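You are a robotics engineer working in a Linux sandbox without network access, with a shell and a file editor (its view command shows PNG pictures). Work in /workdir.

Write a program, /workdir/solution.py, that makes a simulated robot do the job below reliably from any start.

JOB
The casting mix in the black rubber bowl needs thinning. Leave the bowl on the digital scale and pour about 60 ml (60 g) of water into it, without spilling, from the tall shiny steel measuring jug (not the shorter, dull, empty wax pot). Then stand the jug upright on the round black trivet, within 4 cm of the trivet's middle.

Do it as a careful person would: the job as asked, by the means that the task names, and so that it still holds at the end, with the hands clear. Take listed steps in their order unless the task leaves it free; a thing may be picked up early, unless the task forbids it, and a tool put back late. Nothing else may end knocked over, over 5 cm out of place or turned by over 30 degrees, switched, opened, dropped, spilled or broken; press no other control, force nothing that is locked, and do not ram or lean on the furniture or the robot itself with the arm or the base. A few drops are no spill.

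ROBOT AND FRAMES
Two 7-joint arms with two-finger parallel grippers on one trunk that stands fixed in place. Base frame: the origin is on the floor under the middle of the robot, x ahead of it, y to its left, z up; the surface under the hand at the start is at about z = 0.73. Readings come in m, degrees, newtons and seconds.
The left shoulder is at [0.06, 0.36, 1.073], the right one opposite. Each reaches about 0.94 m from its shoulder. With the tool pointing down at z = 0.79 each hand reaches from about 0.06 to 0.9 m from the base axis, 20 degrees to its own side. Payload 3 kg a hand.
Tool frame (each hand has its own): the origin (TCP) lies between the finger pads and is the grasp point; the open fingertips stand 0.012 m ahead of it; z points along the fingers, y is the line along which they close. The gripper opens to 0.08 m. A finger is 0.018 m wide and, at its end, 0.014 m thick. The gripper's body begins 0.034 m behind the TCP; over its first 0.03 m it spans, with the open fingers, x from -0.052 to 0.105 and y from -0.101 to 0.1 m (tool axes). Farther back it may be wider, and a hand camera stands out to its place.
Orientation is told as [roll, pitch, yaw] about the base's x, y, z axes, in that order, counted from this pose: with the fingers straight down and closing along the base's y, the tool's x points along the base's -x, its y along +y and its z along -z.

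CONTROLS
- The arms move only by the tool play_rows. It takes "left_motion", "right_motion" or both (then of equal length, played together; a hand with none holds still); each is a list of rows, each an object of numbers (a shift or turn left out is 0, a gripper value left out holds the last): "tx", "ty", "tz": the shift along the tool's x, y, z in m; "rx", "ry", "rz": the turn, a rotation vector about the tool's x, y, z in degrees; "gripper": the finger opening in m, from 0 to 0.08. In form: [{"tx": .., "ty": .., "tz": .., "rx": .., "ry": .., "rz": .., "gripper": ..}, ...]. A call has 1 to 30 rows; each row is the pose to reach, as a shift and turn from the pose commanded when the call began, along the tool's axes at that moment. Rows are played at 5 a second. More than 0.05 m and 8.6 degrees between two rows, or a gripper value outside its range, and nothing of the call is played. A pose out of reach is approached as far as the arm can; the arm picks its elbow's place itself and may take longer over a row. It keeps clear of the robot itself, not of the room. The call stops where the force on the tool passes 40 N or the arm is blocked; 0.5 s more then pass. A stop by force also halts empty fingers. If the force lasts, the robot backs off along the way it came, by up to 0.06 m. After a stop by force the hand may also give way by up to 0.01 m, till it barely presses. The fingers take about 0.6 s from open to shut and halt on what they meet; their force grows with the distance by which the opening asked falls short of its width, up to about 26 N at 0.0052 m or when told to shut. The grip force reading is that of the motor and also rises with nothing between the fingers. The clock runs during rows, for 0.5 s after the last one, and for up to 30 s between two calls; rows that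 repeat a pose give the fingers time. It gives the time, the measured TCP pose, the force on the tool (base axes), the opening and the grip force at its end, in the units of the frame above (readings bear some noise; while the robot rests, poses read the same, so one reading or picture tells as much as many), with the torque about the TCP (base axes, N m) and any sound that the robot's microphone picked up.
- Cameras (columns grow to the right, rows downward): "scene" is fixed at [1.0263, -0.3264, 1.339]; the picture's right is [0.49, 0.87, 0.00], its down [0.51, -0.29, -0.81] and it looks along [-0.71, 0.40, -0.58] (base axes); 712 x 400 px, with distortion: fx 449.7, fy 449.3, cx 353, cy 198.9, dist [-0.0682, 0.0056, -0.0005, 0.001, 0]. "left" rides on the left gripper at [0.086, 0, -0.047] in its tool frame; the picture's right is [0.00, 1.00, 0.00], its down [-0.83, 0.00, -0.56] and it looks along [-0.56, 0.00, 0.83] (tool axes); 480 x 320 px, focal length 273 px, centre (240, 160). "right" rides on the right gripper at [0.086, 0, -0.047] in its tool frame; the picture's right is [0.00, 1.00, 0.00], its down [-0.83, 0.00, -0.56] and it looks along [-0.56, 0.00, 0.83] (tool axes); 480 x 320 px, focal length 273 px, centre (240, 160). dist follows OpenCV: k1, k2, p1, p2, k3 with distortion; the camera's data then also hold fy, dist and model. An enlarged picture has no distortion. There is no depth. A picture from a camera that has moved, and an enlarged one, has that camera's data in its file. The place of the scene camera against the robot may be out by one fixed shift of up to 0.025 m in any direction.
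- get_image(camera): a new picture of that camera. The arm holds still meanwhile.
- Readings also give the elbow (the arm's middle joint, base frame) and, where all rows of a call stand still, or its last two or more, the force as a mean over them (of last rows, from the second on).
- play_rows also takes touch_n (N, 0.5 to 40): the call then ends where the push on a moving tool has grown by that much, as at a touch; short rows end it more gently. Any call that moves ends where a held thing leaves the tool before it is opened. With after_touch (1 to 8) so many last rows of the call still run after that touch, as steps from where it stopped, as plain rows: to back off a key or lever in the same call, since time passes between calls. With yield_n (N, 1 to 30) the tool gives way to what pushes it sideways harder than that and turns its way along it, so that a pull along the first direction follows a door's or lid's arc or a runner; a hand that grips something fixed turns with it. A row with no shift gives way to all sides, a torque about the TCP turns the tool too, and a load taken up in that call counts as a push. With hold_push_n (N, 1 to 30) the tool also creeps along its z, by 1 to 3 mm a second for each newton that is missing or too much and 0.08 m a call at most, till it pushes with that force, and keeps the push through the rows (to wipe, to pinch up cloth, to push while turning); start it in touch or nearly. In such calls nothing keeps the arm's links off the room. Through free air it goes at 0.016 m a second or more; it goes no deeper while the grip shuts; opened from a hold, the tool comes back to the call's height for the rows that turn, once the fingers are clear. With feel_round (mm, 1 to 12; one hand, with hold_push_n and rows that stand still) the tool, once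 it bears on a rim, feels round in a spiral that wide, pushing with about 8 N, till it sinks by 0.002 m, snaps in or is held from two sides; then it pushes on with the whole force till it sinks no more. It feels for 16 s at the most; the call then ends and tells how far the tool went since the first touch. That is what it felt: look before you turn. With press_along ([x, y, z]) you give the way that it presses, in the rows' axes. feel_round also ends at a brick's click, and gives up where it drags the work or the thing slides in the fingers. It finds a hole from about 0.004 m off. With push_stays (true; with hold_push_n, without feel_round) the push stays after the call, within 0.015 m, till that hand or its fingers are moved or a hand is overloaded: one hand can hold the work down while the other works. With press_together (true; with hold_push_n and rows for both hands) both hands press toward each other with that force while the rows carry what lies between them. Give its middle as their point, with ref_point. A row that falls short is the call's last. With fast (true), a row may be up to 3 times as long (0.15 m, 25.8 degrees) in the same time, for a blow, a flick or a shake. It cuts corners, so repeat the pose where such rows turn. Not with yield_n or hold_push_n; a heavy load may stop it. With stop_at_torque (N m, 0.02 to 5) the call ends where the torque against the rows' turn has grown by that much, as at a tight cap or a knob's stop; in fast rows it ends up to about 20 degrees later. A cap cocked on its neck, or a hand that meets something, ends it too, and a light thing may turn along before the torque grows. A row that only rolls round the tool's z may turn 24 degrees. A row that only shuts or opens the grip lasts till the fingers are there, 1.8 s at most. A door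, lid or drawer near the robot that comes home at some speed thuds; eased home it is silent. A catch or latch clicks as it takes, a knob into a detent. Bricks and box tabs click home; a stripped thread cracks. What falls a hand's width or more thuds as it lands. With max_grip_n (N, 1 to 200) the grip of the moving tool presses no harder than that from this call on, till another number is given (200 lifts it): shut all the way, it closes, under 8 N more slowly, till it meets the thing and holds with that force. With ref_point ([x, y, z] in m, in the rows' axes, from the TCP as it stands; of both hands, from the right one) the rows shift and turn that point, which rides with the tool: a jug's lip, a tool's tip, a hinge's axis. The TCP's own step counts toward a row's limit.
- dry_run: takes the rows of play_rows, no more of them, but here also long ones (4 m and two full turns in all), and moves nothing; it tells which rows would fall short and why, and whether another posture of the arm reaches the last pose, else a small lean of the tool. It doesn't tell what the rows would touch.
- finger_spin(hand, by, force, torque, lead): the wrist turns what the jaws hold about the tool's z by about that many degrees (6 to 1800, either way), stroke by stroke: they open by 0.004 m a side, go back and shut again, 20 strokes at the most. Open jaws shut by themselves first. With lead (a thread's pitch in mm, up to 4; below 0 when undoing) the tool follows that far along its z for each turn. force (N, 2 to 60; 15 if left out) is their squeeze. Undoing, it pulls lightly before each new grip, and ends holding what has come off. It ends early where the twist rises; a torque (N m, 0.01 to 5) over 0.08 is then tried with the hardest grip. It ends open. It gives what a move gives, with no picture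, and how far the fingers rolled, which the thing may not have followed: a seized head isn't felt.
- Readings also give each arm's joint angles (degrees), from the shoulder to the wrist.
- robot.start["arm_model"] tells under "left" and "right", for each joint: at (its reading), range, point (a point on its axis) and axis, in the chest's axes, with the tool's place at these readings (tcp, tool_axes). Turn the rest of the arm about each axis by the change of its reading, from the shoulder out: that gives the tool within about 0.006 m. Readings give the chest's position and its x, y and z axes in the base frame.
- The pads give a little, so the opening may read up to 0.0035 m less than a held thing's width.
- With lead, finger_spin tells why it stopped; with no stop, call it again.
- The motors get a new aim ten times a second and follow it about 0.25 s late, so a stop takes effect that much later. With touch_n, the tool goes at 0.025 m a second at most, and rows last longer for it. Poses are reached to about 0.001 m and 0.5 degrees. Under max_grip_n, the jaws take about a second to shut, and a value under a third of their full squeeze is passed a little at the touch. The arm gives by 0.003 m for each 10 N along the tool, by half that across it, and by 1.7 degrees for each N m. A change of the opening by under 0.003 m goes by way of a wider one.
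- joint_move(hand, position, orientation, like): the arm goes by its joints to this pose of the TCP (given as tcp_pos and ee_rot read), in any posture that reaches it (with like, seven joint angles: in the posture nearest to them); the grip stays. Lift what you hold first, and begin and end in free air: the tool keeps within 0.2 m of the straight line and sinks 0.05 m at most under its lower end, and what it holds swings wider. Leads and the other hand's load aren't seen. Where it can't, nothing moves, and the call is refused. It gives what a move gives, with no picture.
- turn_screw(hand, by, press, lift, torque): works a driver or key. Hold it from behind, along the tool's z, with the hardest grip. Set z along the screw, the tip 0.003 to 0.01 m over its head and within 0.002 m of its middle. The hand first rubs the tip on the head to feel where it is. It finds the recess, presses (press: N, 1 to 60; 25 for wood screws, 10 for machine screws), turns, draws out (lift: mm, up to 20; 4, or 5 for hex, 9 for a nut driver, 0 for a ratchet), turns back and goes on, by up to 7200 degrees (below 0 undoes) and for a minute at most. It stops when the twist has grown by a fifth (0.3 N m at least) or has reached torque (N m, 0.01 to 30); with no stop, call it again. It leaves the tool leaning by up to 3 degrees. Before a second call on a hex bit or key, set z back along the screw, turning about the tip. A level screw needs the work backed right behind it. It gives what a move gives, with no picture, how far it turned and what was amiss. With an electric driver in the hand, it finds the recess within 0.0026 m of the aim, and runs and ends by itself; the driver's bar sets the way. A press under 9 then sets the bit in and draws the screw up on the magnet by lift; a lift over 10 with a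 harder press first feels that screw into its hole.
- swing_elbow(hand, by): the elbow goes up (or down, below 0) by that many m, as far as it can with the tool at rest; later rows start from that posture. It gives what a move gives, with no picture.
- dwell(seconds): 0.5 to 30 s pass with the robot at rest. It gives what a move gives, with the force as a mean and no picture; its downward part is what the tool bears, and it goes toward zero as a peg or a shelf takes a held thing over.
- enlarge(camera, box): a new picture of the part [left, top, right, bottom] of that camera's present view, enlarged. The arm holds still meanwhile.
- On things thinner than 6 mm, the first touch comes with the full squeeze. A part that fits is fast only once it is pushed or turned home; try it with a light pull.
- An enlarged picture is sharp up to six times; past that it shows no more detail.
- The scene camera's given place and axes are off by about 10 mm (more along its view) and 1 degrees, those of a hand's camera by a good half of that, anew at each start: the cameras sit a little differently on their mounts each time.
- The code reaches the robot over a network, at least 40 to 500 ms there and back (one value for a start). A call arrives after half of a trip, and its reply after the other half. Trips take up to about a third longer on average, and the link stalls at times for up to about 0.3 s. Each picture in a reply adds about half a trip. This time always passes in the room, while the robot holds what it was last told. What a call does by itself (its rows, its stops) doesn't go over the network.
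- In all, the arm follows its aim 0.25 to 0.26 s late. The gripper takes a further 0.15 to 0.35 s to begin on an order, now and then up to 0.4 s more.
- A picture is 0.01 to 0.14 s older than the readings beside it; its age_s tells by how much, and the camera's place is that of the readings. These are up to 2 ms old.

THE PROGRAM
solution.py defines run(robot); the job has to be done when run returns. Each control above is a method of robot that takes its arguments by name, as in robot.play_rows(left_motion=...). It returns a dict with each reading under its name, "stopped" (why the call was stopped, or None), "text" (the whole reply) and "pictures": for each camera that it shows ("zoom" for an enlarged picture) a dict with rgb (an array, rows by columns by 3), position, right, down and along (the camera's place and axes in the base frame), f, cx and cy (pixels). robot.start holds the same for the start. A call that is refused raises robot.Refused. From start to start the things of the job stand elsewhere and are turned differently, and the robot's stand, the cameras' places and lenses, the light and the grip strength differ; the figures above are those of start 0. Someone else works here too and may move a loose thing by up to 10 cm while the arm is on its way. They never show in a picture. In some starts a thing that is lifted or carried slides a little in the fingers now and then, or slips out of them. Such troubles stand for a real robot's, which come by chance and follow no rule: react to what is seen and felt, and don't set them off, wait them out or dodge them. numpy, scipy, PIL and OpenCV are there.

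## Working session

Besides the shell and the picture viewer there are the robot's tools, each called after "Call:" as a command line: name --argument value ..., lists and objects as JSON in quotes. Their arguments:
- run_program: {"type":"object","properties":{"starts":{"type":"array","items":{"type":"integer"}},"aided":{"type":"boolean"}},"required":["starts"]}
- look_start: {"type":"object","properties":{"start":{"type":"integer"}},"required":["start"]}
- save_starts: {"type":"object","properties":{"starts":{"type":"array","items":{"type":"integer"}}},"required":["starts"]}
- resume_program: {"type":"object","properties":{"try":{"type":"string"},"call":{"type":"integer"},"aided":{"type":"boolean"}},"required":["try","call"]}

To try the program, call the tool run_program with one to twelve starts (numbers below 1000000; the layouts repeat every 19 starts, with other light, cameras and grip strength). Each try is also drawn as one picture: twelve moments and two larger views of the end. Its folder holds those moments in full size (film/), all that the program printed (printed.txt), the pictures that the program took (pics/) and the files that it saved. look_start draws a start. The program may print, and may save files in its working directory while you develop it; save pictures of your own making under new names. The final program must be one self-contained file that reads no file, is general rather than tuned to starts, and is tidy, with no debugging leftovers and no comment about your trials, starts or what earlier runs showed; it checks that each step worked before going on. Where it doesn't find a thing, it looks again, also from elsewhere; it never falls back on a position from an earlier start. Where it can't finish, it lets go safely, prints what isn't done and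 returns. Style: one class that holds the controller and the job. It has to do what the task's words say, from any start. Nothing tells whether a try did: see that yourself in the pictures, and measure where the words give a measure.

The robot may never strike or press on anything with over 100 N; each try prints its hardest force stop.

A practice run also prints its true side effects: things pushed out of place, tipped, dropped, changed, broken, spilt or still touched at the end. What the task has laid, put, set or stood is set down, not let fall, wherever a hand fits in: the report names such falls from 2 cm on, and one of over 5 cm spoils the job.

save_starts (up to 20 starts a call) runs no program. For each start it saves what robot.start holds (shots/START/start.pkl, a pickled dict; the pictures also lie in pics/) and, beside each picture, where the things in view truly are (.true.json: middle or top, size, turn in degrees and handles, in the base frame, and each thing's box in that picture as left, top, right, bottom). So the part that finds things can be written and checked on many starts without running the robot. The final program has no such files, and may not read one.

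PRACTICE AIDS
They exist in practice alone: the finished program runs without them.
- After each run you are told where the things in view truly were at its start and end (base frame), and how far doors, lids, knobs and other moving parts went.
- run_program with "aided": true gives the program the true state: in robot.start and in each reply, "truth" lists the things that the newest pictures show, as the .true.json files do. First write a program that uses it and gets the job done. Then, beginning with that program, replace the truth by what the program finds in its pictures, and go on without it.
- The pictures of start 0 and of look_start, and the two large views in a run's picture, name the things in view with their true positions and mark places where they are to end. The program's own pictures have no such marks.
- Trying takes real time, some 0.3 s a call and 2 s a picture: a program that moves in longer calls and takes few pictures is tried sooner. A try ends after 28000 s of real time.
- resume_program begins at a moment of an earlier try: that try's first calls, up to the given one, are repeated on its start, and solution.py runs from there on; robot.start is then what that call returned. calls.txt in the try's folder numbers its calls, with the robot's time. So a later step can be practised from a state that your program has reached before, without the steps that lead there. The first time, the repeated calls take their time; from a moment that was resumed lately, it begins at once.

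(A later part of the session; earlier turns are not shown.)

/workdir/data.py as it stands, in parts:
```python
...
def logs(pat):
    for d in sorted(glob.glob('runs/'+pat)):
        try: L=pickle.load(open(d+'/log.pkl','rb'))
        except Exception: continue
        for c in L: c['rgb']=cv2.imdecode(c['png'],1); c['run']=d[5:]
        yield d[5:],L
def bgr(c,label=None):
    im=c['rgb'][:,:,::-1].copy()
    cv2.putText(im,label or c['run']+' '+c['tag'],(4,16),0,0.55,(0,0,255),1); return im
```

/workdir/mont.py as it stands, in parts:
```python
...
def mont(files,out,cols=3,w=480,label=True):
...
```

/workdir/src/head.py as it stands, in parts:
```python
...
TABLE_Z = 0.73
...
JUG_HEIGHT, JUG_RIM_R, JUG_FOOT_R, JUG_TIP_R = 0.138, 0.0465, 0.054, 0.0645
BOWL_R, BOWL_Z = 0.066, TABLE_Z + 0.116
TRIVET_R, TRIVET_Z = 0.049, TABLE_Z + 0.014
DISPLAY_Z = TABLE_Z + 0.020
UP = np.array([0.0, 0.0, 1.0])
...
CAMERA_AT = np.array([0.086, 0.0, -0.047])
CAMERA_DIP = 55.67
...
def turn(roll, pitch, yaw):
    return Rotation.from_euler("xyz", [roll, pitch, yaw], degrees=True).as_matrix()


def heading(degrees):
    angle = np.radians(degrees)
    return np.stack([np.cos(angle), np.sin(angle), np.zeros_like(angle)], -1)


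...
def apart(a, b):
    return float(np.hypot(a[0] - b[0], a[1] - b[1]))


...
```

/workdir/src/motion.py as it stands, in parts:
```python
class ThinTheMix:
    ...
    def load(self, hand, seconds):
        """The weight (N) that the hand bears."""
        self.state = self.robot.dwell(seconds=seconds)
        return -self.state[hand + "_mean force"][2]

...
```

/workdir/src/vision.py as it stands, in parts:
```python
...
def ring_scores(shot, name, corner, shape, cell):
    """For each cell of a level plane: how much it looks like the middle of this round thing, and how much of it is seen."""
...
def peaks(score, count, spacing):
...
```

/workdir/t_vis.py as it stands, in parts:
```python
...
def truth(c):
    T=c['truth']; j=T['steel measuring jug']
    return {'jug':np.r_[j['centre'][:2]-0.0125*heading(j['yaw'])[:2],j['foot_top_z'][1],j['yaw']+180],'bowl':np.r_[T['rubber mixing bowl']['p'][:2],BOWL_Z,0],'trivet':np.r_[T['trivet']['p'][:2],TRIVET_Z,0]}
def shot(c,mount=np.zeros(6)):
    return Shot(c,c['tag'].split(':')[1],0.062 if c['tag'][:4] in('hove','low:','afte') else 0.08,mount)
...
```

```bash
cd /workdir && cat data.py mont.py tools.py t_vis.py t_plan.py
```

```text
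import pickle,cv2,numpy as np,glob
np.set_printoptions(suppress=True,linewidth=170,precision=3)
def logs(pat):
    for d in sorted(glob.glob('runs/'+pat)):
        try: L=pickle.load(open(d+'/log.pkl','rb'))
        except Exception: continue
        for c in L: c['rgb']=cv2.imdecode(c['png'],1); c['run']=d[5:]
        yield d[5:],L
def bgr(c,label=None):
    im=c['rgb'][:,:,::-1].copy()
    cv2.putText(im,label or c['run']+' '+c['tag'],(4,16),0,0.55,(0,0,255),1); return im
import sys,cv2,numpy as np
def mont(files,out,cols=3,w=480,label=True):
    ims=[]
    for f in files:
        im=cv2.imread(f) if isinstance(f,str) else f
        im=cv2.resize(im,(w,int(im.shape[0]*w/im.shape[1])),interpolation=cv2.INTER_AREA if im.shape[1]>w else cv2.INTER_CUBIC)
        if label and isinstance(f,str): cv2.putText(im,f.split('/')[-1][:-4] if 'runs/' not in f else f.split('/')[1]+' '+f.split('/')[-1][:-4],(4,14),0,0.45,(0,0,255),1)
        ims.append(im)
    h=max(i.shape[0] for i in ims)
    ims=[cv2.copyMakeBorder(i,0,h-i.shape[0],0,0,0) for i in ims]
    while len(ims)%cols: ims.append(np.zeros_like(ims[0]))
    cv2.imwrite(out,np.vstack([np.hstack(ims[k:k+cols]) for k in range(0,len(ims),cols)]))
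if __name__=='__main__':
    mont(sys.argv[4:],sys.argv[1],int(sys.argv[2]),int(sys.argv[3]))
import numpy as np, cv2, json
def load(f):
    c=json.load(open(f+'.json')); c={k:(np.array(v) if isinstance(v,list) else v) for k,v in c.items()}
    c['rgb']=cv2.imread(f+'.png')[:,:,::-1].copy(); return c
def proj(c,P):
    d=np.asarray(P,float)-c['position']; z=d@c['along']; x=d@c['right']/z; y=d@c['down']/z
    if 'dist' in c:
        k=c['dist']; r2=x*x+y*y; g=1+k[0]*r2+k[1]*r2*r2; x,y=x*g,y*g
    return np.stack([c['cx']+c['f']*x,c['cy']+c.get('fy',c['f'])*y],-1)
def ortho(c,O,U,V,ur,vr,res=0.0002,grid=0.01):
    us=np.arange(ur[0],ur[1],res); vs=np.arange(vr[1],vr[0],-res)
    P=np.array(O)+us[None,:,None]*np.array(U)+vs[:,None,None]*np.array(V)
    m=proj(c,P).astype(np.float32)
    im=cv2.remap(c['rgb'][:,:,::-1].copy(),m[...,0],m[...,1],cv2.INTER_CUBIC)
    if grid:
        for u in np.arange(np.ceil(ur[0]/grid),ur[1]/grid):
            x=int(round((u*grid-ur[0])/res)); im[::4,min(x,im.shape[1]-1)]=(0,255,255); cv2.putText(im,'%d'%(u*grid*1000),(x+1,10),0,0.35,(0,0,255))
        for v in np.arange(np.ceil(vr[0]/grid),vr[1]/grid):
            y=int(round((vr[1]-v*grid)/res)); im[min(y,im.shape[0]-1),::4]=(0,255,255); cv2.putText(im,'%d'%(v*grid*1000),(1,y-1),0,0.35,(0,0,255))
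    return im
from data import *
import time,sys
exec(open('src/head.py').read()+open('src/vision.py').read())
def truth(c):
    T=c['truth']; j=T['steel measuring jug']
    return {'jug':np.r_[j['centre'][:2]-0.0125*heading(j['yaw'])[:2],j['foot_top_z'][1],j['yaw']+180],'bowl':np.r_[T['rubber mixing bowl']['p'][:2],BOWL_Z,0],'trivet':np.r_[T['trivet']['p'][:2],TRIVET_Z,0]}
def shot(c,mount=np.zeros(6)):
    return Shot(c,c['tag'].split(':')[1],0.062 if c['tag'][:4] in('hove','low:','afte') else 0.08,mount)
def draw(im,s,name,f):
    p,_=placed(OUTLINES[name],f.centre,f.heading,f.scale)
    for u in s.project(p): cv2.circle(im,(int(u[0]*16),int(u[1]*16)),8,(0,255,0) if f.quality>0.6 else (0,0,255),-1,cv2.LINE_AA,4)
if __name__=='__main__':
    from mont import mont
    ims=[]
    for n,L in logs(sys.argv[1]):
        for c in L:
            if c['zoom'] or c['tag'].split(':')[0] not in ('survey','view','hover','low'): continue
            s=shot(c); T=truth(c); t0=time.time(); f=fit_outline(s,'jug',T['jug'][:3],np.arange(0,360,6.),0.02); dt=time.time()-t0
            o=[fit_outline(s,k,T[k][:3],slack=0.025) for k in ('bowl','trivet')]
            print(n,c['tag'].ljust(13),((f.centre-T['jug'][:3])[:2]*1000).round(1),round(wrap(f.heading-T['jug'][3]),1),round(f.scale,3),'q',round(f.quality,2),*[(' | %s %.3f q%.2f'%(((g.centre-T[k][:3])[:2]*1000).round(0),g.scale,g.quality)) for g,k in zip(o,('bowl','trivet')) if g.quality])
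            im=bgr(c); draw(im,s,'jug',f); draw(im,s,'bowl',o[0]); draw(im,s,'trivet',o[1]); im[s.open_view<0.5]//=2; ims.append(im)
            if c['tag'].startswith('low'): break
    mont(ims[:12],'v/a.png',3,560)
import pickle,json,time,numpy as np
exec(open('solution.py').read())
class R: pass
for i in range(19):
    r=R(); r.start=pickle.load(open(f'shots/{i}/start.pkl','rb')); s=ThinTheMix(r); T={}
    for c in ('scene','left','right'):
        for t in json.load(open(f'shots/{i}/pics/000_{c}.true.json'))['things']: T.setdefault(t['name'],t)
    s.bowl=np.r_[T['rubber mixing bowl']['centre'][:2],BOWL_Z]; s.trivet=np.r_[T['trivet']['top']]; s.display=s.bowl+[0.099,0.003,-0.096]
    ring=heading(np.arange(0,360,30.))[:,:2]
    s.clutter=np.vstack([s.bowl[:2]+p+r_*ring for p,r_ in (((0.077,0.339),0.045),((-0.113,0.434),0.028),((-0.208,0.469),0.028),((-0.308,0.514),0.028),((0.102,-0.311),0.03),((0.017,-0.361),0.03))])
    j=T['steel measuring jug']; s.jug=np.r_[j['centre'][:2]-0.0125*heading(j['yaw'])[:2],0.73,j['yaw']+180]
    t0=time.time(); h,hold,goal=s.plan_hold(); pl=s.pouring_place()
    rt=s.route(h,hold,s.wound(h,s.jug,hold),pl if goal is None else goal)
    tp=s.trivet_place(pl[3]); r2=s.route('right',handle_hold(1),pl,tp)
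    print(i,h,hold.bearing,hold.side,None if goal is None else goal.round(2),round(rt[0],2),len(rt[1]),pl.round(2),s.clearance(pl).round(3),round(r2[0],2),len(r2[1]),round(time.time()-t0,2))
```

```bash
cd /workdir && cat > /tmp/m1.py <<'E'
import sys; sys.path.insert(0,'/workdir')
from data import *
from mont import mont
ims=[]
for n,L in logs('006*'):
    for c in L:
        if c['tag'].startswith('survey'): ims.append(bgr(c))
mont(ims,'v/a.png',4,480)
E
python /tmp/m1.py; cat shots/0/pics/000_scene.true.json | head -c 3000
```

```text
{"time_s": 0.0, "things": [{"name": "steel measuring jug", "centre": [0.527, 0.014, 0.799], "size": [0.155, 0.107, 0.138], "yaw": -178.0, "tilt": 0, "foot_top_z": [0.73, 0.868], "handles": [[0.452, 0.011, 0.81]], "box": [348, 215, 409, 313]}, {"name": "rubber mixing bowl", "centre": [0.628, -0.154, 0.803], "size": [0.132, 0.132, 0.088], "yaw": 92.0, "tilt": 0, "foot_top_z": [0.759, 0.846], "box": [268, 282, 361, 370]}, {"name": "trivet", "top": [0.337, 0.019, 0.744], "size": [0.098, 0.098], "yaw": 174.0}, {"name": "red jar lid", "centre": [0.515, 0.28, 0.812], "size": [0.055, 0.055, 0.014], "yaw": 70.0, "tilt": 0, "foot_top_z": [0.805, 0.819], "box": [467, 198, 496, 219]}, {"name": "stirring stick", "centre": [0.679, 0.194, 0.804], "size": [0.01, 0.003, 0.141], "yaw": -110.0, "tilt": 10, "foot_top_z": [0.734, 0.874], "box": [509, 238, 519, 266]}, {"name": "stirring stick", "centre": [0.688, 0.207, 0.804], "size": [0.01, 0.003, 0.141], "yaw": -142.0, "tilt": 10, "foot_top_z": [0.734, 0.874], "box": [509, 239, 531, 304]}, {"name": "orange jar lid", "centre": [0.525, 0.37, 0.812], "size": [0.055, 0.055, 0.014], "yaw": 82.0, "tilt": 0, "foot_top_z": [0.805, 0.819], "box": [502, 189, 530, 209]}, {"name": "stirring stick", "centre": [0.678,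 0.181, 0.804], "size": [0.01, 0.003, 0.141], "yaw": -81.0, "tilt": 10, "foot_top_z": [0.734, 0.874], "box": [503, 242, 508, 303]}, {"name": "stirring stick", "centre": [0.701, 0.212, 0.804], "size": [0.01, 0.003, 0.141], "yaw": -172.0, "tilt": 10, "foot_top_z": [0.734, 0.874], "box": [514, 244, 543, 309]}, {"name": "stirring stick", "centre": [0.683, 0.168, 0.804], "size": [0.01, 0.003, 0.141], "yaw": -52.0, "tilt": 10, "foot_top_z": [0.734, 0.874], "box": [498, 247, 503, 310]}, {"name": "stirring stick", "centre": [0.715, 0.211, 0.804], "size": [0.01, 0.003, 0.141], "yaw": 159.0, "tilt": 10, "foot_top_z": [0.734, 0.874], "box": [536, 251, 550, 272]}, {"name": "stirring stick", "centre": [0.695, 0.159, 0.804], "size": [0.01, 0.003, 0.141], "yaw": -22.0, "tilt": 10, "foot_top_z": [0.734, 0.874], "box": [499, 256, 506, 316]}, {"name": "stirring stick", "centre": [0.726, 0.203, 0.804], "size": [0.01, 0.003, 0.141], "yaw": 130.0, "tilt": 10, "foot_top_z": [0.734, 0.874], "box": [526, 259, 553, 299]}, {"name": "stirring stick", "centre": [0.709, 0.157, 0.804], "size": [0.01, 0.003, 0.141], "yaw": 7.0, "tilt": 10, "foot_top_z": [0.734, 0.873], "box": [502, 264, 514, 319]}, {"name": "stirring stick", "centre": [0.732, 0.189, 0.804], "size": [0.01, 0.003, 0.141], "yaw": 99.0, "tilt": 10, "foot_top_z": [0.734, 0.874], "box": [515, 267, 550, 320]}, {"name": "stirring stick", "centre": [0.731, 0.175, 0.804], "size": [0.01, 0.003, 0.141], "yaw": 69.0, "tilt": 10, "foot_top_z": [0.734, 0.873], "box": [511, 271, 541, 321]}]}
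```

View /workdir/v/a.png

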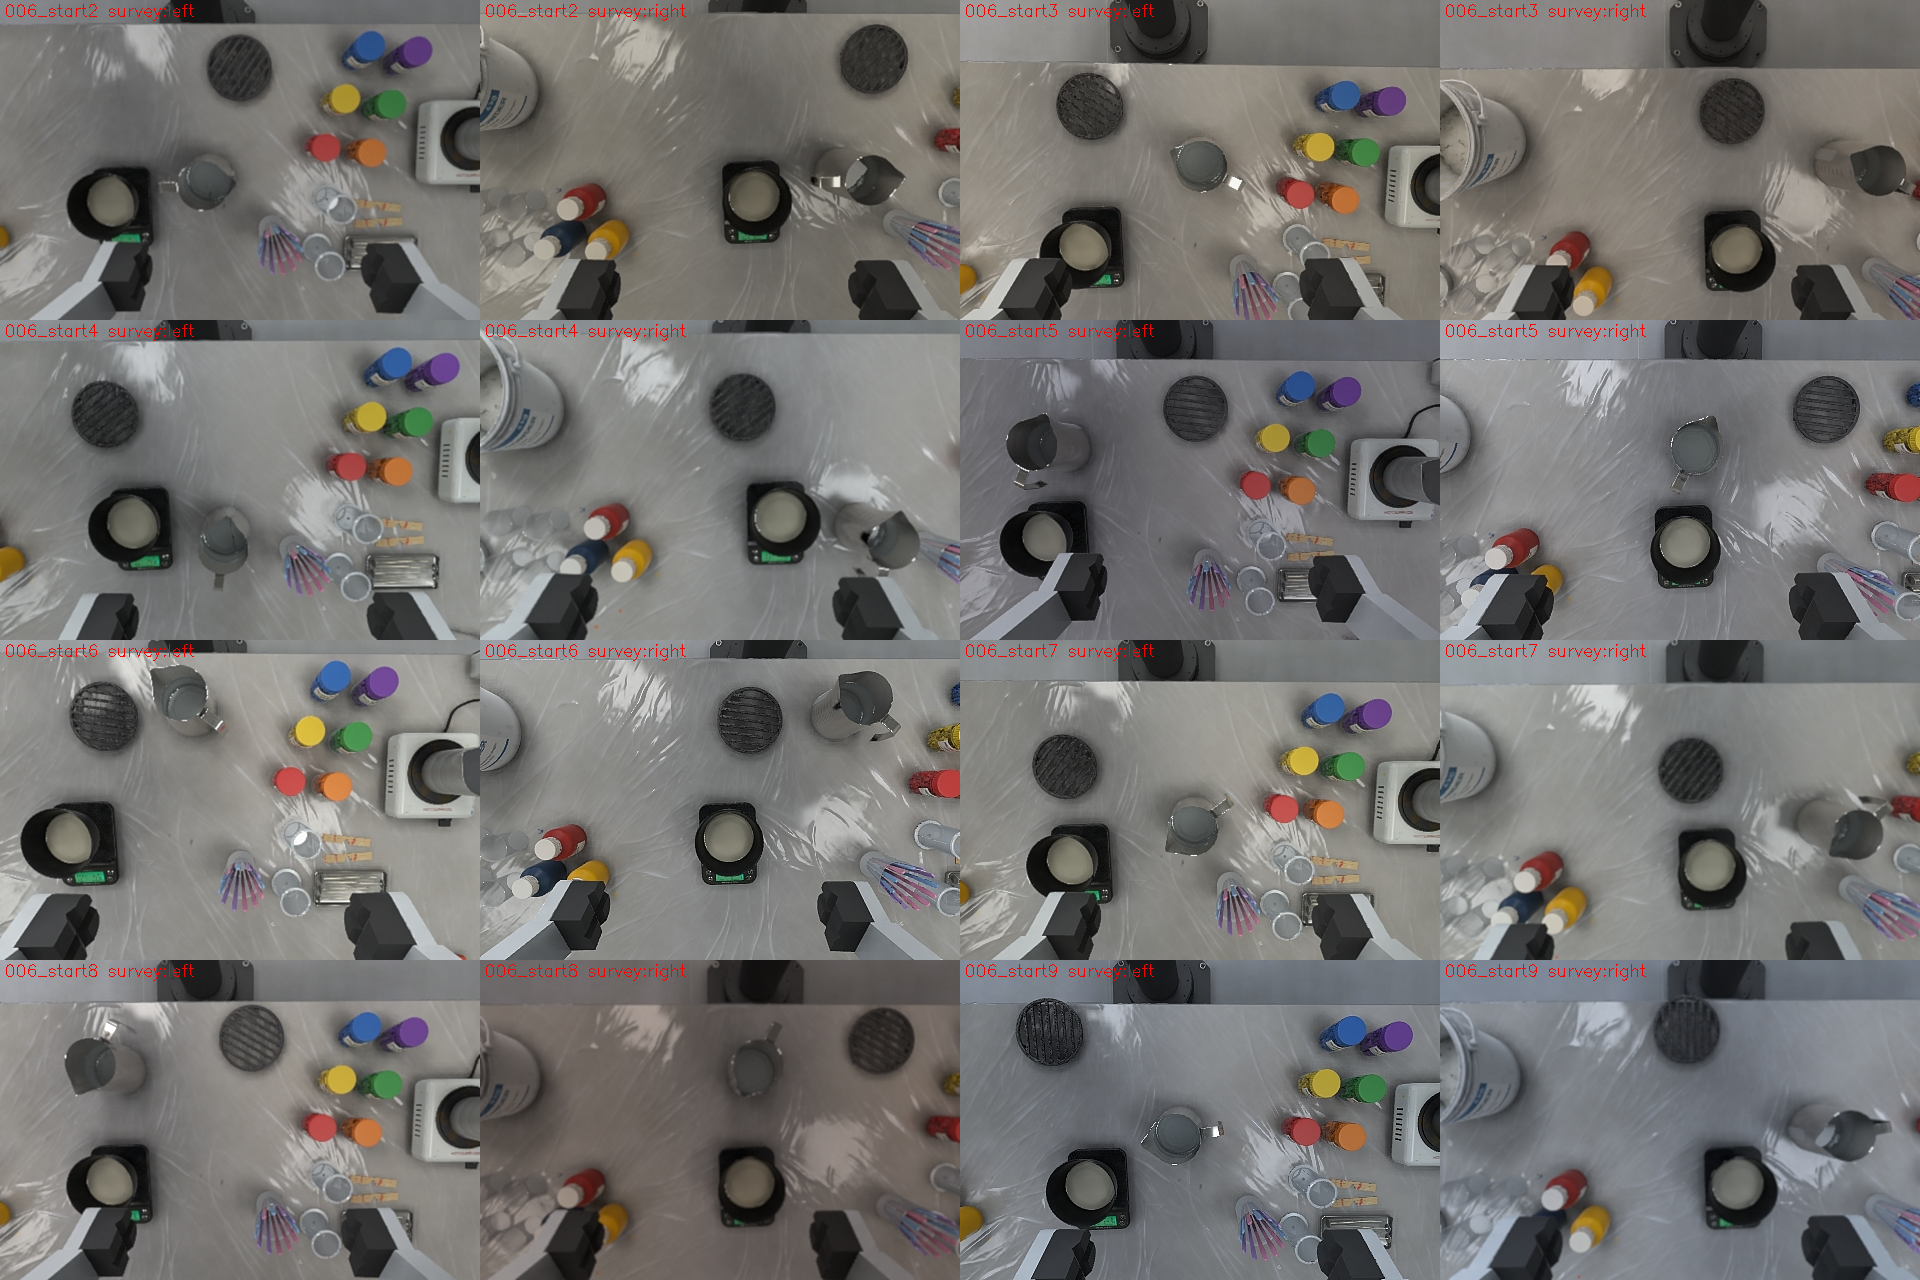

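View /workdir/start0/pics/000_scene.png

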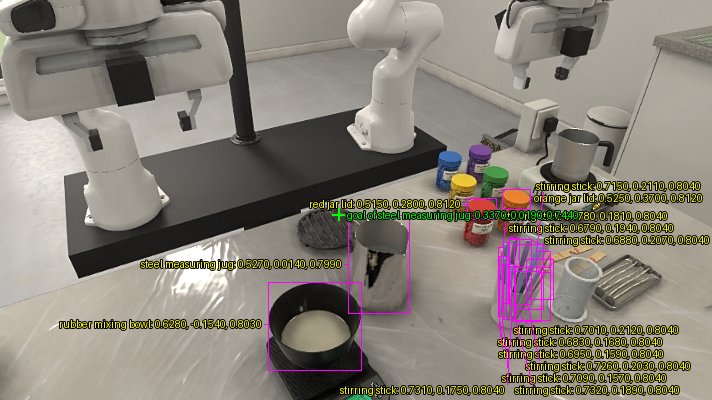

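```bash
cd /workdir && sed -i 's/TRIVET_R, TRIVET_Z = 0.049/TRIVET_R, TRIVET_Z = 0.069/' src/head.py && cat > t_det.py <<'E'
from t_vis import *
from mont import mont
ims=[]
for n,L in logs(sys.argv[1]):
    for c in L:
        if not c['tag'].startswith('survey'): continue
        s=shot(c); T=truth(c); out=[]
        for k,z in (('bowl',BOWL_Z),('trivet',TRIVET_Z),('jug',TABLE_Z+JUG_HEIGHT)):
            corner=np.array([0.15,-0.6,z]); cell=0.002
            sc,sh=ring_scores(s,k,corner,(400,600),cell)
            P=peaks(sc,3,20)
            out.append(k+' '+' '.join('%.2f@%d'%(v,1000*apart(corner+cell*np.array([r,cc,0]),T[k])) for r,cc,v in P))
        print(n,c['tag'][7:].ljust(5),' | '.join(out))
E
python t_det.py '00[56]*'; python - <<'E'
import json,glob
seen={}
for f in glob.glob('/workdir/shots/*/pics/*.true.json'):
    for t in json.load(open(f))['things']: seen.setdefault(t['name'],t)
for k,v in seen.items(): print(k,{a:b for a,b in v.items() if a not in('name','box')})
E
```

```text
005_start1 left  bowl 1.04@713 1.00@40 0.72@280 | trivet 0.67@9 0.39@283 0.38@429 | jug 0.58@527 0.54@6 0.49@431
005_start1 right bowl 1.16@8 0.44@95 0.27@264 | trivet 0.94@14 0.61@430 0.57@465 | jug 0.62@222 0.61@62 0.56@443
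005_start1 scene bowl 1.04@50 0.84@524 0.66@133 | trivet 0.73@22 0.51@727 0.44@312 | jug 0.66@14 0.52@139 0.51@322
005_start4 left  bowl 1.05@29 0.64@199 0.46@94 | trivet 0.80@11 0.46@295 0.40@358 | jug 0.54@417 0.52@165 0.52@10
005_start4 right bowl 1.12@10 0.82@101 0.67@312 | trivet 0.92@8 0.55@446 0.50@392 | jug 0.61@465 0.57@18 0.56@782
005_start4 scene bowl 0.87@15 0.81@244 0.50@58 | trivet 0.70@305 0.66@9 0.65@260 | jug 0.63@7 0.63@731 0.56@323
006_start2 left  bowl 1.08@48 0.40@79 0.37@369 | trivet 0.97@14 0.51@162 0.49@452 | jug 0.56@31 0.53@503 0.52@202
006_start2 right bowl 1.11@12 0.62@335 0.36@100 | trivet 0.85@7 0.58@712 0.55@706 | jug 0.57@497 0.56@5 0.55@471
006_start3 left  bowl 1.11@36 0.65@281 0.43@452 | trivet 0.81@274 0.64@261 0.62@18 | jug 0.74@12 0.49@165 0.47@206
006_start3 right bowl 1.09@7 0.67@94 0.60@272 | trivet 0.89@8 0.53@182 0.51@165 | jug 0.63@2 0.59@552 0.54@75
006_start4 left  bowl 1.03@27 0.64@200 0.44@94 | trivet 0.81@7 0.47@296 0.43@358 | jug 0.57@418 0.50@9 0.49@165
006_start4 right bowl 1.11@8 0.81@101 0.67@224 | trivet 0.90@8 0.56@446 0.49@392 | jug 0.58@467 0.57@69 0.57@790
006_start5 left  bowl 1.07@54 0.82@714 0.55@779 | trivet 0.90@2 0.57@179 0.57@194 | jug 0.56@541 0.52@597 0.51@15
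006_start5 right bowl 1.08@12 0.73@358 0.39@414 | trivet 0.76@12 0.53@317 0.51@278 | jug 0.61@364 0.54@432 0.52@12
006_start6 left  bowl 0.97@25 0.92@714 0.79@249 | trivet 0.54@23 0.48@173 0.45@713 | jug 0.68@22 0.64@420 0.54@258
006_start6 right bowl 1.11@14 0.60@232 0.35@479 | trivet 0.85@2 0.57@511 0.51@240 | jug 0.70@8 0.57@590 0.48@171
006_start7 left  bowl 1.16@50 1.05@714 0.61@194 | trivet 0.87@10 0.63@321 0.57@352 | jug 0.57@22 0.53@432 0.49@298
006_start7 right bowl 1.13@9 0.52@195 0.50@121 | trivet 0.94@6 0.74@259 0.62@251 | jug 0.66@8 0.61@104 0.54@172
006_start8 left  bowl 1.16@52 1.09@715 0.52@471 | trivet 0.88@3 0.68@193 0.58@170 | jug 0.76@3 0.54@59 0.49@422
006_start8 right bowl 1.21@17 0.50@354 0.46@408 | trivet 0.92@12 0.75@289 0.65@333 | jug 0.65@26 0.62@378 0.58@349
006_start9 left  bowl 1.18@38 0.66@293 0.51@440 | trivet 0.64@3 0.59@243 0.57@356 | jug 0.63@11 0.49@237 0.44@426
006_start9 right bowl 1.10@11 0.50@98 0.49@309 | trivet 0.78@3 0.66@454 0.64@166 | jug 0.78@505 0.65@3 0.61@484
steel measuring jug {'centre': [0.561, 0.197, 0.799], 'size': [0.155, 0.107, 0.138], 'yaw': 63.0, 'tilt': 0, 'foot_top_z': [0.73, 0.868], 'handles': [[0.595, 0.263, 0.81]]}
rubber mixing bowl {'centre': [0.728, -0.054, 0.803], 'size': [0.132, 0.132, 0.088], 'yaw': 92.0, 'tilt': 0, 'foot_top_z': [0.759, 0.846]}
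trivet {'top': [0.438, -0.058, 0.744], 'size': [0.098, 0.098], 'yaw': -123.0}
yellow jar lid {'centre': [0.52, 0.415, 0.812], 'size': [0.055, 0.055, 0.014], 'yaw': 65.0, 'tilt': 0, 'foot_top_z': [0.805, 0.819]}
red pigment cap {'centre': [0.745, -0.415, 0.825], 'size': [0.042, 0.042, 0.016], 'yaw': 125.0, 'tilt': 0, 'foot_top_z': [0.817, 0.833]}
red jar lid {'centre': [0.615, 0.38, 0.812], 'size': [0.055, 0.055, 0.014], 'yaw': 70.0, 'tilt': 0, 'foot_top_z': [0.805, 0.819]}
yellow pigment cap {'centre': [0.83, -0.365, 0.825], 'size': [0.042, 0.042, 0.016], 'yaw': 100.0, 'tilt': 0, 'foot_top_z': [0.817, 0.833]}
ribbed scale mat {'centre': [0.726, -0.055, 0.758], 'size': [0.126, 0.129, 0.002], 'yaw': 92.0, 'tilt': 0, 'foot_top_z': [0.756, 0.759]}
blue jar lid {'centre': [0.42, 0.46, 0.812], 'size': [0.055, 0.055, 0.014], 'yaw': 75.0, 'tilt': 0, 'foot_top_z': [0.805, 0.819]}
digital scale {'centre': [0.755, -0.053, 0.743], 'size': [0.126, 0.19, 0.026], 'yaw': 92.0, 'tilt': 0, 'foot_top_z': [0.73, 0.756]}
wax pellet jar {'centre': [0.52, 0.415, 0.773], 'size': [0.058, 0.058, 0.086], 'yaw': 65.0, 'tilt': 0, 'foot_top_z': [0.73, 0.816]}
unit button {'centre': [0.819, -0.098, 0.751], 'handles': [[0.82, -0.098, 0.752]], 'moves': 'slides', 'axis': [-0.2, -0.01, -0.98], 'now': -0.0, 'shut_open': [0.0, 0.001]}
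pigment bottle {'centre': [0.745, -0.415, 0.78], 'size': [0.068, 0.068, 0.1], 'yaw': 125.0, 'tilt': 0, 'foot_top_z': [0.73, 0.83]}
green jar lid {'centre': [0.53, 0.505, 0.812], 'size': [0.055, 0.055, 0.014], 'yaw': 90.0, 'tilt': 0, 'foot_top_z': [0.805, 0.819]}
orange jar lid {'centre': [0.625, 0.47, 0.812], 'size': [0.055, 0.055, 0.014], 'yaw': 82.0, 'tilt': 0, 'foot_top_z': [0.805, 0.819]}
stirring stick {'centre': [0.728, 0.231, 0.804], 'size': [0.01, 0.003, 0.141], 'yaw': -81.0, 'tilt': 10, 'foot_top_z': [0.734, 0.874]}
blue pigment cap {'centre': [0.775, -0.465, 0.825], 'size': [0.042, 0.042, 0.016], 'yaw': 85.0, 'tilt': 0, 'foot_top_z': [0.817, 0.833]}
pillar candle mould {'centre': [0.685, 0.31, 0.78], 'size': [0.068, 0.068, 0.1], 'yaw': 90.0, 'tilt': 0, 'foot_top_z': [0.73, 0.83]}
```

```bash
cd /workdir && cat > /tmp/m1.py <<'E'
import sys; sys.path.insert(0,'/workdir')
from data import *
from mont import mont
ims=[]
for n,L in logs('006*[3579]'):
    print(n,[c['tag'] for c in L])
    for t in ('obs:','held45','triv','over','after'):
        cs=[c for c in L if c['tag'].startswith(t)]
        ims.append(bgr(cs[-1]) if cs else np.zeros((320,480,3),np.uint8))
mont(ims,'v/a.png',5,400)
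E
python /tmp/m1.py
```

```text
006_start3 ['survey:left', 'survey:right', 'view:right', 'view:right', 'view:left', 'view:left', 'hover:left', 'low:left', 'held:left', 'after:left', 'view:right', 'view:right', 'hover:right', 'low:right', 'held:right', 'obs:left', 'disp0:left', 'obs45:left', 'held45:right', 'disp48.0:left', 'disp50.0:left', 'disp51.3:left', 'disp52.5:left', 'disp53.4:left', 'disp54.3:left', 'dispend:left', 'held2:right', 'triv:left', 'over:right', 'after:right']
006_start5 ['survey:left', 'survey:right', 'view:right', 'view:right', 'hover:right', 'low:right', 'held:right', 'after:right', 'view:right', 'view:right', 'hover:right', 'low:right', 'held:right', 'obs:left', 'disp0:left', 'obs45:left', 'held45:right', 'disp48.0:left', 'disp50.0:left', 'disp51.3:left', 'disp52.5:left', 'disp53.4:left', 'disp54.3:left', 'dispend:left', 'held2:right', 'triv:left', 'over:right', 'after:right']
006_start7 ['survey:left', 'survey:right', 'view:right', 'view:right', 'hover:right', 'low:right', 'held:right', 'obs:left', 'disp0:left', 'obs45:left', 'held45:right', 'disp48.0:left', 'disp50.0:left', 'disp51.3:left', 'disp52.5:left', 'disp53.4:left', 'disp54.3:left', 'dispend:left', 'held2:right', 'triv:left', 'over:right', 'after:right']
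006_start9 ['survey:left', 'survey:right', 'view:right', 'view:right', 'hover:right', 'low:right', 'held:right', 'obs:left', 'disp0:left', 'obs45:left', 'held45:right', 'disp48.0:left', 'disp50.0:left', 'disp51.3:left', 'disp52.5:left', 'disp53.4:left', 'disp54.3:left', 'dispend:left', 'held2:right', 'triv:left', 'over:right', 'after:right']
```

View /workdir/v/a.png

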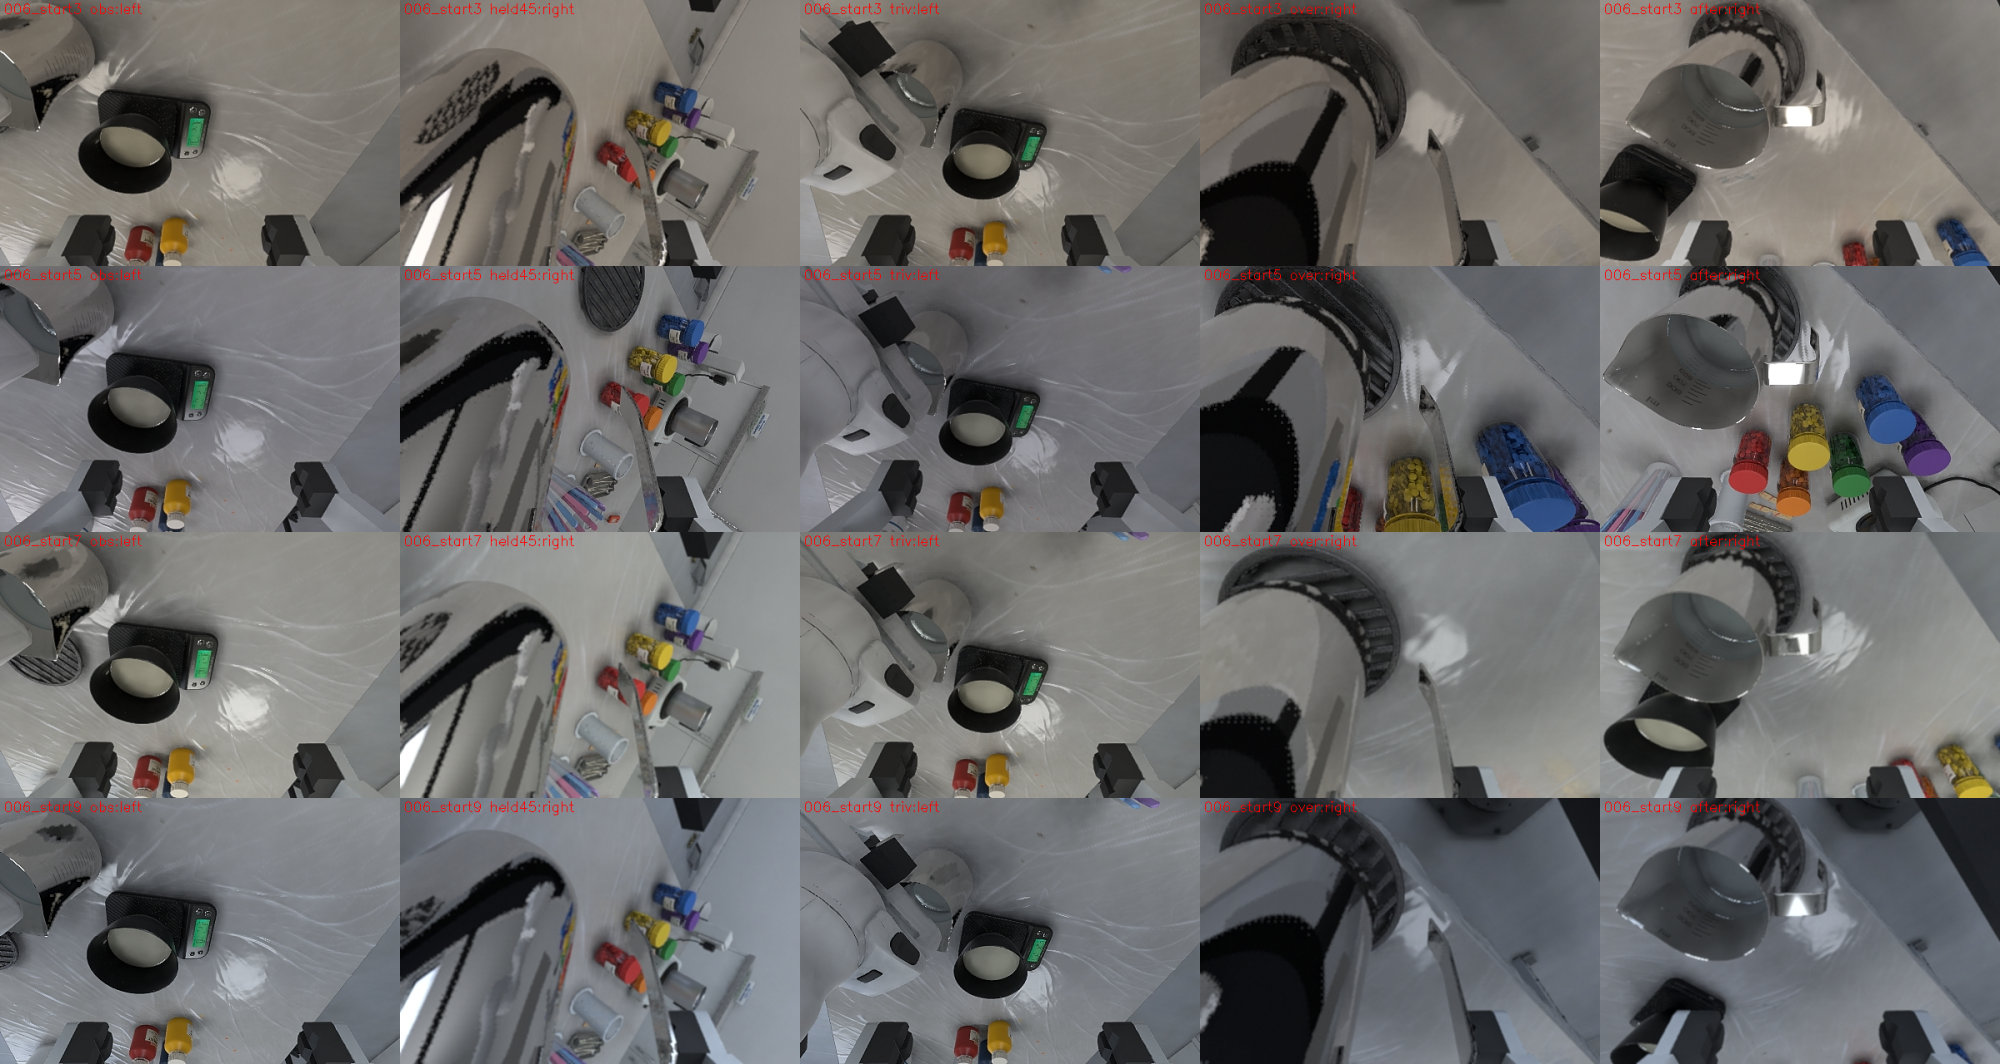

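```bash
cd /workdir && cp src/vision.py v/vision_old.py && cat > src/vision.py <<'E'
# ---------------------------------------------------------------------- seeing

# Points on a thing's visible edges, from the middle of its rim, with their outward normals and
# how surely the inner side is the darker one.
Outline = namedtuple("Outline", "points normals dark_inside")
# A thing as fitted in one picture; edges holds (outline index, pixel column, pixel row) of what was met.
Sighting = namedtuple("Sighting", "shot name pose quality edges")


def ring(radius, dark_inside):
    out = heading(np.arange(0.0, 360.0, 5.0))
    return Outline(radius * out, out, np.full(len(out), dark_inside))


def jug_outline():
    """The jug's mouth, drawn out to the spout along x, and the two edges of its handle's top."""
    angles = np.r_[np.arange(3.0, 36.0, 3.0), np.arange(37.5, 180.0, 5.0)]

    def edge(degrees):
        spout = np.clip(1.0 - degrees / 42.0, 0.0, None) ** 2.4
        return (JUG_RIM_R + (JUG_TIP_R - JUG_RIM_R) * spout)[:, None] * heading(degrees)

    normals = np.cross(edge(angles + 0.5) - edge(angles - 0.5), UP)
    strap = np.array([[-r, 0.0095, -0.016] for r in np.arange(0.053, 0.080, 0.003)])
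    points = np.r_[edge(angles), strap]
    normals = np.r_[normals / np.linalg.norm(normals, axis=1)[:, None], np.tile([0.0, 1.0, 0.0], (len(strap), 1))]
    dark = 0.35 * (np.arange(len(points)) < len(angles))
    mirror = [1.0, -1.0, 1.0]
    return Outline(np.r_[points, points * mirror], np.r_[normals, normals * mirror], np.r_[dark, dark])


OUTLINES = {"jug": jug_outline(), "bowl": ring(BOWL_R, 0.35), "trivet": ring(TRIVET_R, 0.7)}
RIM_Z = {"jug": TABLE_Z + JUG_HEIGHT, "bowl": BOWL_Z, "trivet": (TABLE_Z + TRIVET_Z) / 2}


def placed(name, pose, scale=1.0):
    """The outline's points and normals for a rim at [x, y, z, heading]."""
    axes = turn(0, 0, pose[3])
    return pose[:3] + scale * OUTLINES[name].points @ axes.T, OUTLINES[name].normals @ axes.T


def peaks(score, count, spacing):
    score = score.copy()
    found = []
    for _ in range(count):
        row, column = np.unravel_index(np.argmax(score), score.shape)
        found.append((row, column))
        score[max(0, row - spacing):row + spacing + 1, max(0, column - spacing):column + spacing + 1] = -np.inf
    return found


class Shot:
    """A hand camera's picture, with what the fingers cover masked."""

    def __init__(self, picture, hand, opening, mount):
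        self.hand = hand
        self.rgb = np.asarray(picture["rgb"], np.uint8)
        self.focal, self.middle = picture["f"], np.array([picture["cx"], picture["cy"]], float)
        self.given_position = np.array(picture["position"], float)
        self.given_axes = np.array([picture["right"], picture["down"], picture["along"]], float).T
        self.level = np.log(cv2.cvtColor(self.rgb, cv2.COLOR_RGB2GRAY).astype(np.float32) + 12.0)
        self.open_view = np.ones(self.level.shape, np.float32)
        self.remount(np.zeros(6))
        to_tool = self.given_axes @ turn(0, 0, 90).T @ turn(0, 90 - CAMERA_DIP, 0)
        for side in (1, -1):
            for rear, front, thick in ((-0.012, 0.018, 0.022), (-0.034, -0.012, 0.04)):
                finger = [[x, side * (opening / 2 + y), z] for x in (-0.014, 0.014) for y in (-0.006, thick) for z in (rear, front)]
                self.hide(self.position + (np.array(finger) - CAMERA_AT) @ to_tool.T)
        self.remount(mount)

    def remount(self, mount):
        """Corrects the camera's given place by a shift and a turn in its own axes."""
        self.position = self.given_position + self.given_axes @ mount[:3]
        self.axes = self.given_axes @ Rotation.from_rotvec(mount[3:]).as_matrix()

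    def project(self, points):
        local = (points - self.position) @ self.axes
        return self.middle + self.focal * local[..., :2] / np.maximum(local[..., 2:], 1e-3)

    def on_plane(self, pixels, height):
        """Where the rays through these pixels meet the level plane at this height."""
        pixels = np.asarray(pixels, float)
        rays = np.concatenate([(pixels - self.middle) / self.focal, np.ones(pixels.shape[:-1] + (1,))], -1) @ self.axes.T
        return self.position + rays * ((height - self.position[2]) / np.minimum(rays[..., 2], -1e-3))[..., None]

    def hide(self, points):
        """Marks what the convex body with these corners covers as not seen."""
        hull = cv2.convexHull(np.clip(self.project(points), -5000, 5000).astype(np.int32))
        cv2.fillConvexPoly(self.open_view, hull, 0.0)

    def sample(self, image, points, border=cv2.BORDER_REPLICATE):
        pixels = self.project(points).astype(np.float32)
        return cv2.remap(image, pixels[..., 0], pixels[..., 1], cv2.INTER_LINEAR, borderMode=border)

    def sees(self, points):
        return self.sample(self.open_view, points, cv2.BORDER_CONSTANT) > 0.99

    def pixel_size(self, point):
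        return float(np.linalg.norm(point[:3] - self.position) / self.focal)

    def plan_view(self, grid, cell):
        """The picture laid on a level grid: log brightness, edge directions (as long as they are sure), what is seen."""
        pixel = self.pixel_size(grid.mean((0, 1)))
        source = cv2.GaussianBlur(self.level, (0, 0), max(0.1, 0.5 * cell / pixel))
        level = cv2.GaussianBlur(self.sample(source, grid), (0, 0), 0.7)
        seen = self.sees(grid).astype(np.float32)
        slope = np.gradient(level, cell)
        return level, slope / np.sqrt(slope[0] ** 2 + slope[1] ** 2 + 9.0 ** 2) * seen, seen

    def scores(self, name, grid, cell, facings, scales=(1.0,)):
        """For each point of a level grid: how well the thing would fit with its rim's middle there, and facing which way."""
        outline = OUTLINES[name]
        half = int(1.06 * np.abs(outline.points).max() / cell) + 2

        def spread(image, weights):
            return cv2.filter2D(image.astype(np.float32), -1, weights.astype(np.float32), borderType=cv2.BORDER_CONSTANT)

        views = {drop: self.plan_view(grid + drop * UP, cell) for drop in set(outline.points[:, 2])}
        best, best_facing = np.full(grid.shape[:2], -np.inf), np.zeros(grid.shape[:2])
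        for facing, scale in ((facing, scale) for facing in facings for scale in scales):
            points, normals = placed(name, np.r_[0, 0, 0, facing], scale)
            nx, ny, dark = normals[:, 0], normals[:, 1], outline.dark_inside
            cells = tuple(np.rint(points[:, :2] / cell).astype(int).T + half)
            total = 0.0
            for drop, (_, (ex, ey), _) in views.items():
                channels = ((ex * ex - ey * ey, (nx * nx - ny * ny) / 2), (ex * ey, 2 * nx * ny), (ex, dark * nx), (ey, dark * ny))
                for image, weights in channels[:2 if drop else 4]:
                    kernel = np.zeros((2 * half + 1, 2 * half + 1))
                    np.add.at(kernel, cells, weights * (outline.points[:, 2] == drop) / len(points))
                    total = total + spread(image, kernel)
            best_facing[total > best] = facing
            best = np.maximum(best, total)

        level, _, seen = views[0.0]
        radius = np.linalg.norm(outline.points, axis=1).min()
        reach = np.hypot(*np.mgrid[-half:half + 1, -half:half + 1]) * cell / radius
        table = np.percentile(self.level[self.open_view > 0], 65)

        def darkness(inner, outer):
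            band = (reach >= inner) & (reach < outer)
            return spread((table - level) * seen, band) / np.maximum(spread(seen, band), 1.0)

        if name == "bowl":
            wall = darkness(0.78, 0.95)
            best += 0.4 * np.clip(wall - 0.7, -1, 0) + 0.4 * np.clip(wall - darkness(0, 0.5) - 0.3, -1, 0)
        elif name == "trivet":
            best += np.clip(np.minimum(darkness(0, 0.5), darkness(0.5, 0.9)) - 0.35, -1, 0)
        else:
            best += np.clip(0.9 - darkness(0, 0.9), -1, 0)
        return best, best_facing

    def find(self, name, guess, slack, facings=(0.0,)):
        """A Sighting of the thing within slack of the guess; its quality is the share of the outline met by edges."""
        cell = 0.0015
        steps, margin = int(slack / cell), int(0.095 / cell)
        grid = level_grid(guess, steps + margin, steps + margin, cell)
        score, facing = (array[margin:-margin, margin:-margin] for array in self.scores(name, grid, cell, facings, (0.975, 1.025)))
        fits = [self.refine(name, np.r_[grid[row + margin, column + margin], facing[row, column]])
                for row, column in peaks(score, 2, 4)]
        return max(fits, key=lambda fit: fit.quality)

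    def refine(self, name, pose):
        outline = OUTLINES[name]
        pixel = self.pixel_size(pose)
        smooth = cv2.GaussianBlur(self.level, (0, 0), max(0.8, 0.0005 / pixel))
        unit, scale = max(pixel, 0.0008), 1.0
        for width in (3.5, 2.5, 1.5, 1.5):
            points, normals = placed(name, pose, scale)
            offsets = np.linspace(-width - 1, width + 1, 33) * unit
            probes = points[:, None] + offsets[None, :, None] * normals[:, None]
            seen = self.sees(probes).all(1)
            if seen.mean() < 0.25:
                return Sighting(self, name, pose, 0.0, None)
            sideways = np.cross(normals, UP)[:, None] * unit
            profile = np.mean([self.sample(smooth, probes + k * sideways) for k in (-1, 0, 1)], axis=0)
            slope = np.gradient(profile, axis=1) * unit / (offsets[1] - offsets[0])
            strength = np.maximum(slope, -slope * (1 - outline.dark_inside[:, None]))
            pick = np.argmax(strength * np.exp(-0.5 * (offsets / (width * unit)) ** 2), axis=1)
            shift, trust = offsets[pick], seen * np.clip(strength[np.arange(len(pick)), pick] / 0.03, 0, 1)
            arms = points - pose[:3]
            design = np.c_[normals[:, :2], np.cross(arms, normals)[:, 2], (arms * normals).sum(1)]
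            stiffness = np.diag([1e-3, 1e-3, 1e-4, 0.002])
            step = np.zeros(4)
            for _ in range(5):
                weight = trust / (1 + ((shift - design @ step) / (0.7 * unit)) ** 2)
                step = np.linalg.solve(design.T @ (design * weight[:, None]) + stiffness,
                                       design.T @ (weight * shift) + stiffness @ [0, 0, 0, 1 - scale])
            pose, scale = pose + [step[0], step[1], 0.0, np.degrees(step[2])], scale * (1 + step[3])
        met = trust * (np.abs(offsets[np.argmax(strength, axis=1)] - design @ step) < unit)
        edges = np.c_[np.arange(len(points)), self.project(points + shift[:, None] * normals)][met > 0.5]
        return Sighting(self, name, pose, float(met.sum() / max(seen.sum(), 0.45 * len(seen))), edges)


def level_grid(centre, rows, columns, cell):
    x, y = np.mgrid[-rows:rows + 1, -columns:columns + 1] * cell
    return np.asarray(centre[:3], float) + np.stack([x, y, np.zeros_like(x)], -1)
E
cat > t_vis.py <<'E'
from data import *
import time,sys
exec(open('src/head.py').read()+open('src/vision.py').read())
def truth(c):
    T=c['truth']; j=T['steel measuring jug']
    return {'jug':np.r_[j['centre'][:2]-0.0125*heading(j['yaw'])[:2],j['foot_top_z'][1],j['yaw']+180],'bowl':np.r_[T['rubber mixing bowl']['p'][:2],BOWL_Z,0],'trivet':np.r_[T['trivet']['p'][:2],RIM_Z['trivet'],0]}
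def shot(c,mount=np.zeros(6)):
    return Shot(c,c['tag'].split(':')[1],0.062 if c['tag'][:4] in('hove','low:','afte') else 0.08,mount)
def draw(im,s,f):
    p,_=placed(f.name,f.pose)
    for u in s.project(p): cv2.circle(im,(int(u[0]*16),int(u[1]*16)),8,(0,255,0) if f.quality>0.6 else (0,0,255),-1,cv2.LINE_AA,4)
    if f.edges is not None:
        for u in f.edges[:,1:]: cv2.circle(im,(int(u[0]*16),int(u[1]*16)),8,(0,255,255),-1,cv2.LINE_AA,4)
E
cat > t_det.py <<'E'
from t_vis import *
from mont import mont
ims=[]
for n,L in logs(sys.argv[1]):
    cs=[c for c in L if c['tag'] in('survey:left','survey:right')]
    S=[shot(c) for c in cs]; T=truth(cs[0]); out=[]; t0=time.time()
    for k in ('bowl','trivet','jug'):
        cell=0.002; grid=level_grid([0.53,0,RIM_Z[k]],190,260,cell)
        R=[s.scores(k,grid,cell,np.arange(0,360,15.) if k=='jug' else [0.]) for s in S]
        D=[cv2.dilate(np.maximum(r[0],0),cv2.getStructuringElement(cv2.MORPH_ELLIPSE,(17,17))) for r in R]
        sc=cv2.blur(sum(D),(7,7))
        out.append(k+' '+' '.join('%.2f+%.2f@%d'%(D[0][p],D[1][p],1000*apart(grid[p],T[k])) for p in peaks(sc,2,25)))
    print(n,' | '.join(out),round(time.time()-t0,1))
E
python t_det.py '00[56]*'
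```

```text
005_start1 bowl 0.42+0.61@14 0.63+0.01@290 | trivet 0.72+1.00@8 0.64+0.53@423 | jug 0.39+0.25@10 0.27+0.32@174 2.5
005_start4 bowl 0.46+0.59@15 0.56+0.00@205 | trivet 0.80+0.98@7 0.58+0.48@379 | jug 0.41+0.31@2 0.34+0.31@340 2.5
006_start2 bowl 0.35+0.62@13 0.03+0.58@343 | trivet 1.14+0.82@10 0.65+0.46@249 | jug 0.42+0.44@15 0.29+0.33@76 2.5
006_start3 bowl 0.37+0.48@30 0.49+0.45@276 | trivet 0.63+0.82@6 0.72+0.54@270 | jug 0.59+0.60@6 0.31+0.30@251 2.4
006_start4 bowl 0.45+0.60@16 0.57+0.00@207 | trivet 0.78+0.95@5 0.57+0.49@377 | jug 0.39+0.31@4 0.35+0.30@333 2.4
006_start5 bowl 0.31+0.61@6 0.00+0.64@361 | trivet 1.02+0.68@8 0.61+0.58@300 | jug 0.59+0.41@9 0.40+0.13@302 2.4
006_start6 bowl 0.45+0.60@15 0.54+0.37@239 | trivet 0.65+0.83@5 0.71+0.65@180 | jug 0.47+0.52@13 0.34+0.32@181 2.4
006_start7 bowl 0.23+0.60@4 0.55+0.00@201 | trivet 0.86+1.03@11 0.63+0.56@318 | jug 0.38+0.55@1 0.31+0.29@280 2.4
006_start8 bowl 0.20+0.59@14 0.00+0.53@359 | trivet 1.03+1.05@7 0.68+0.69@295 | jug 0.51+0.46@12 0.38+0.15@52 2.4
006_start9 bowl 0.36+0.58@14 0.55+0.00@299 | trivet 0.68+0.78@5 0.70+0.57@360 | jug 0.48+0.46@7 0.28+0.35@323 2.3
```

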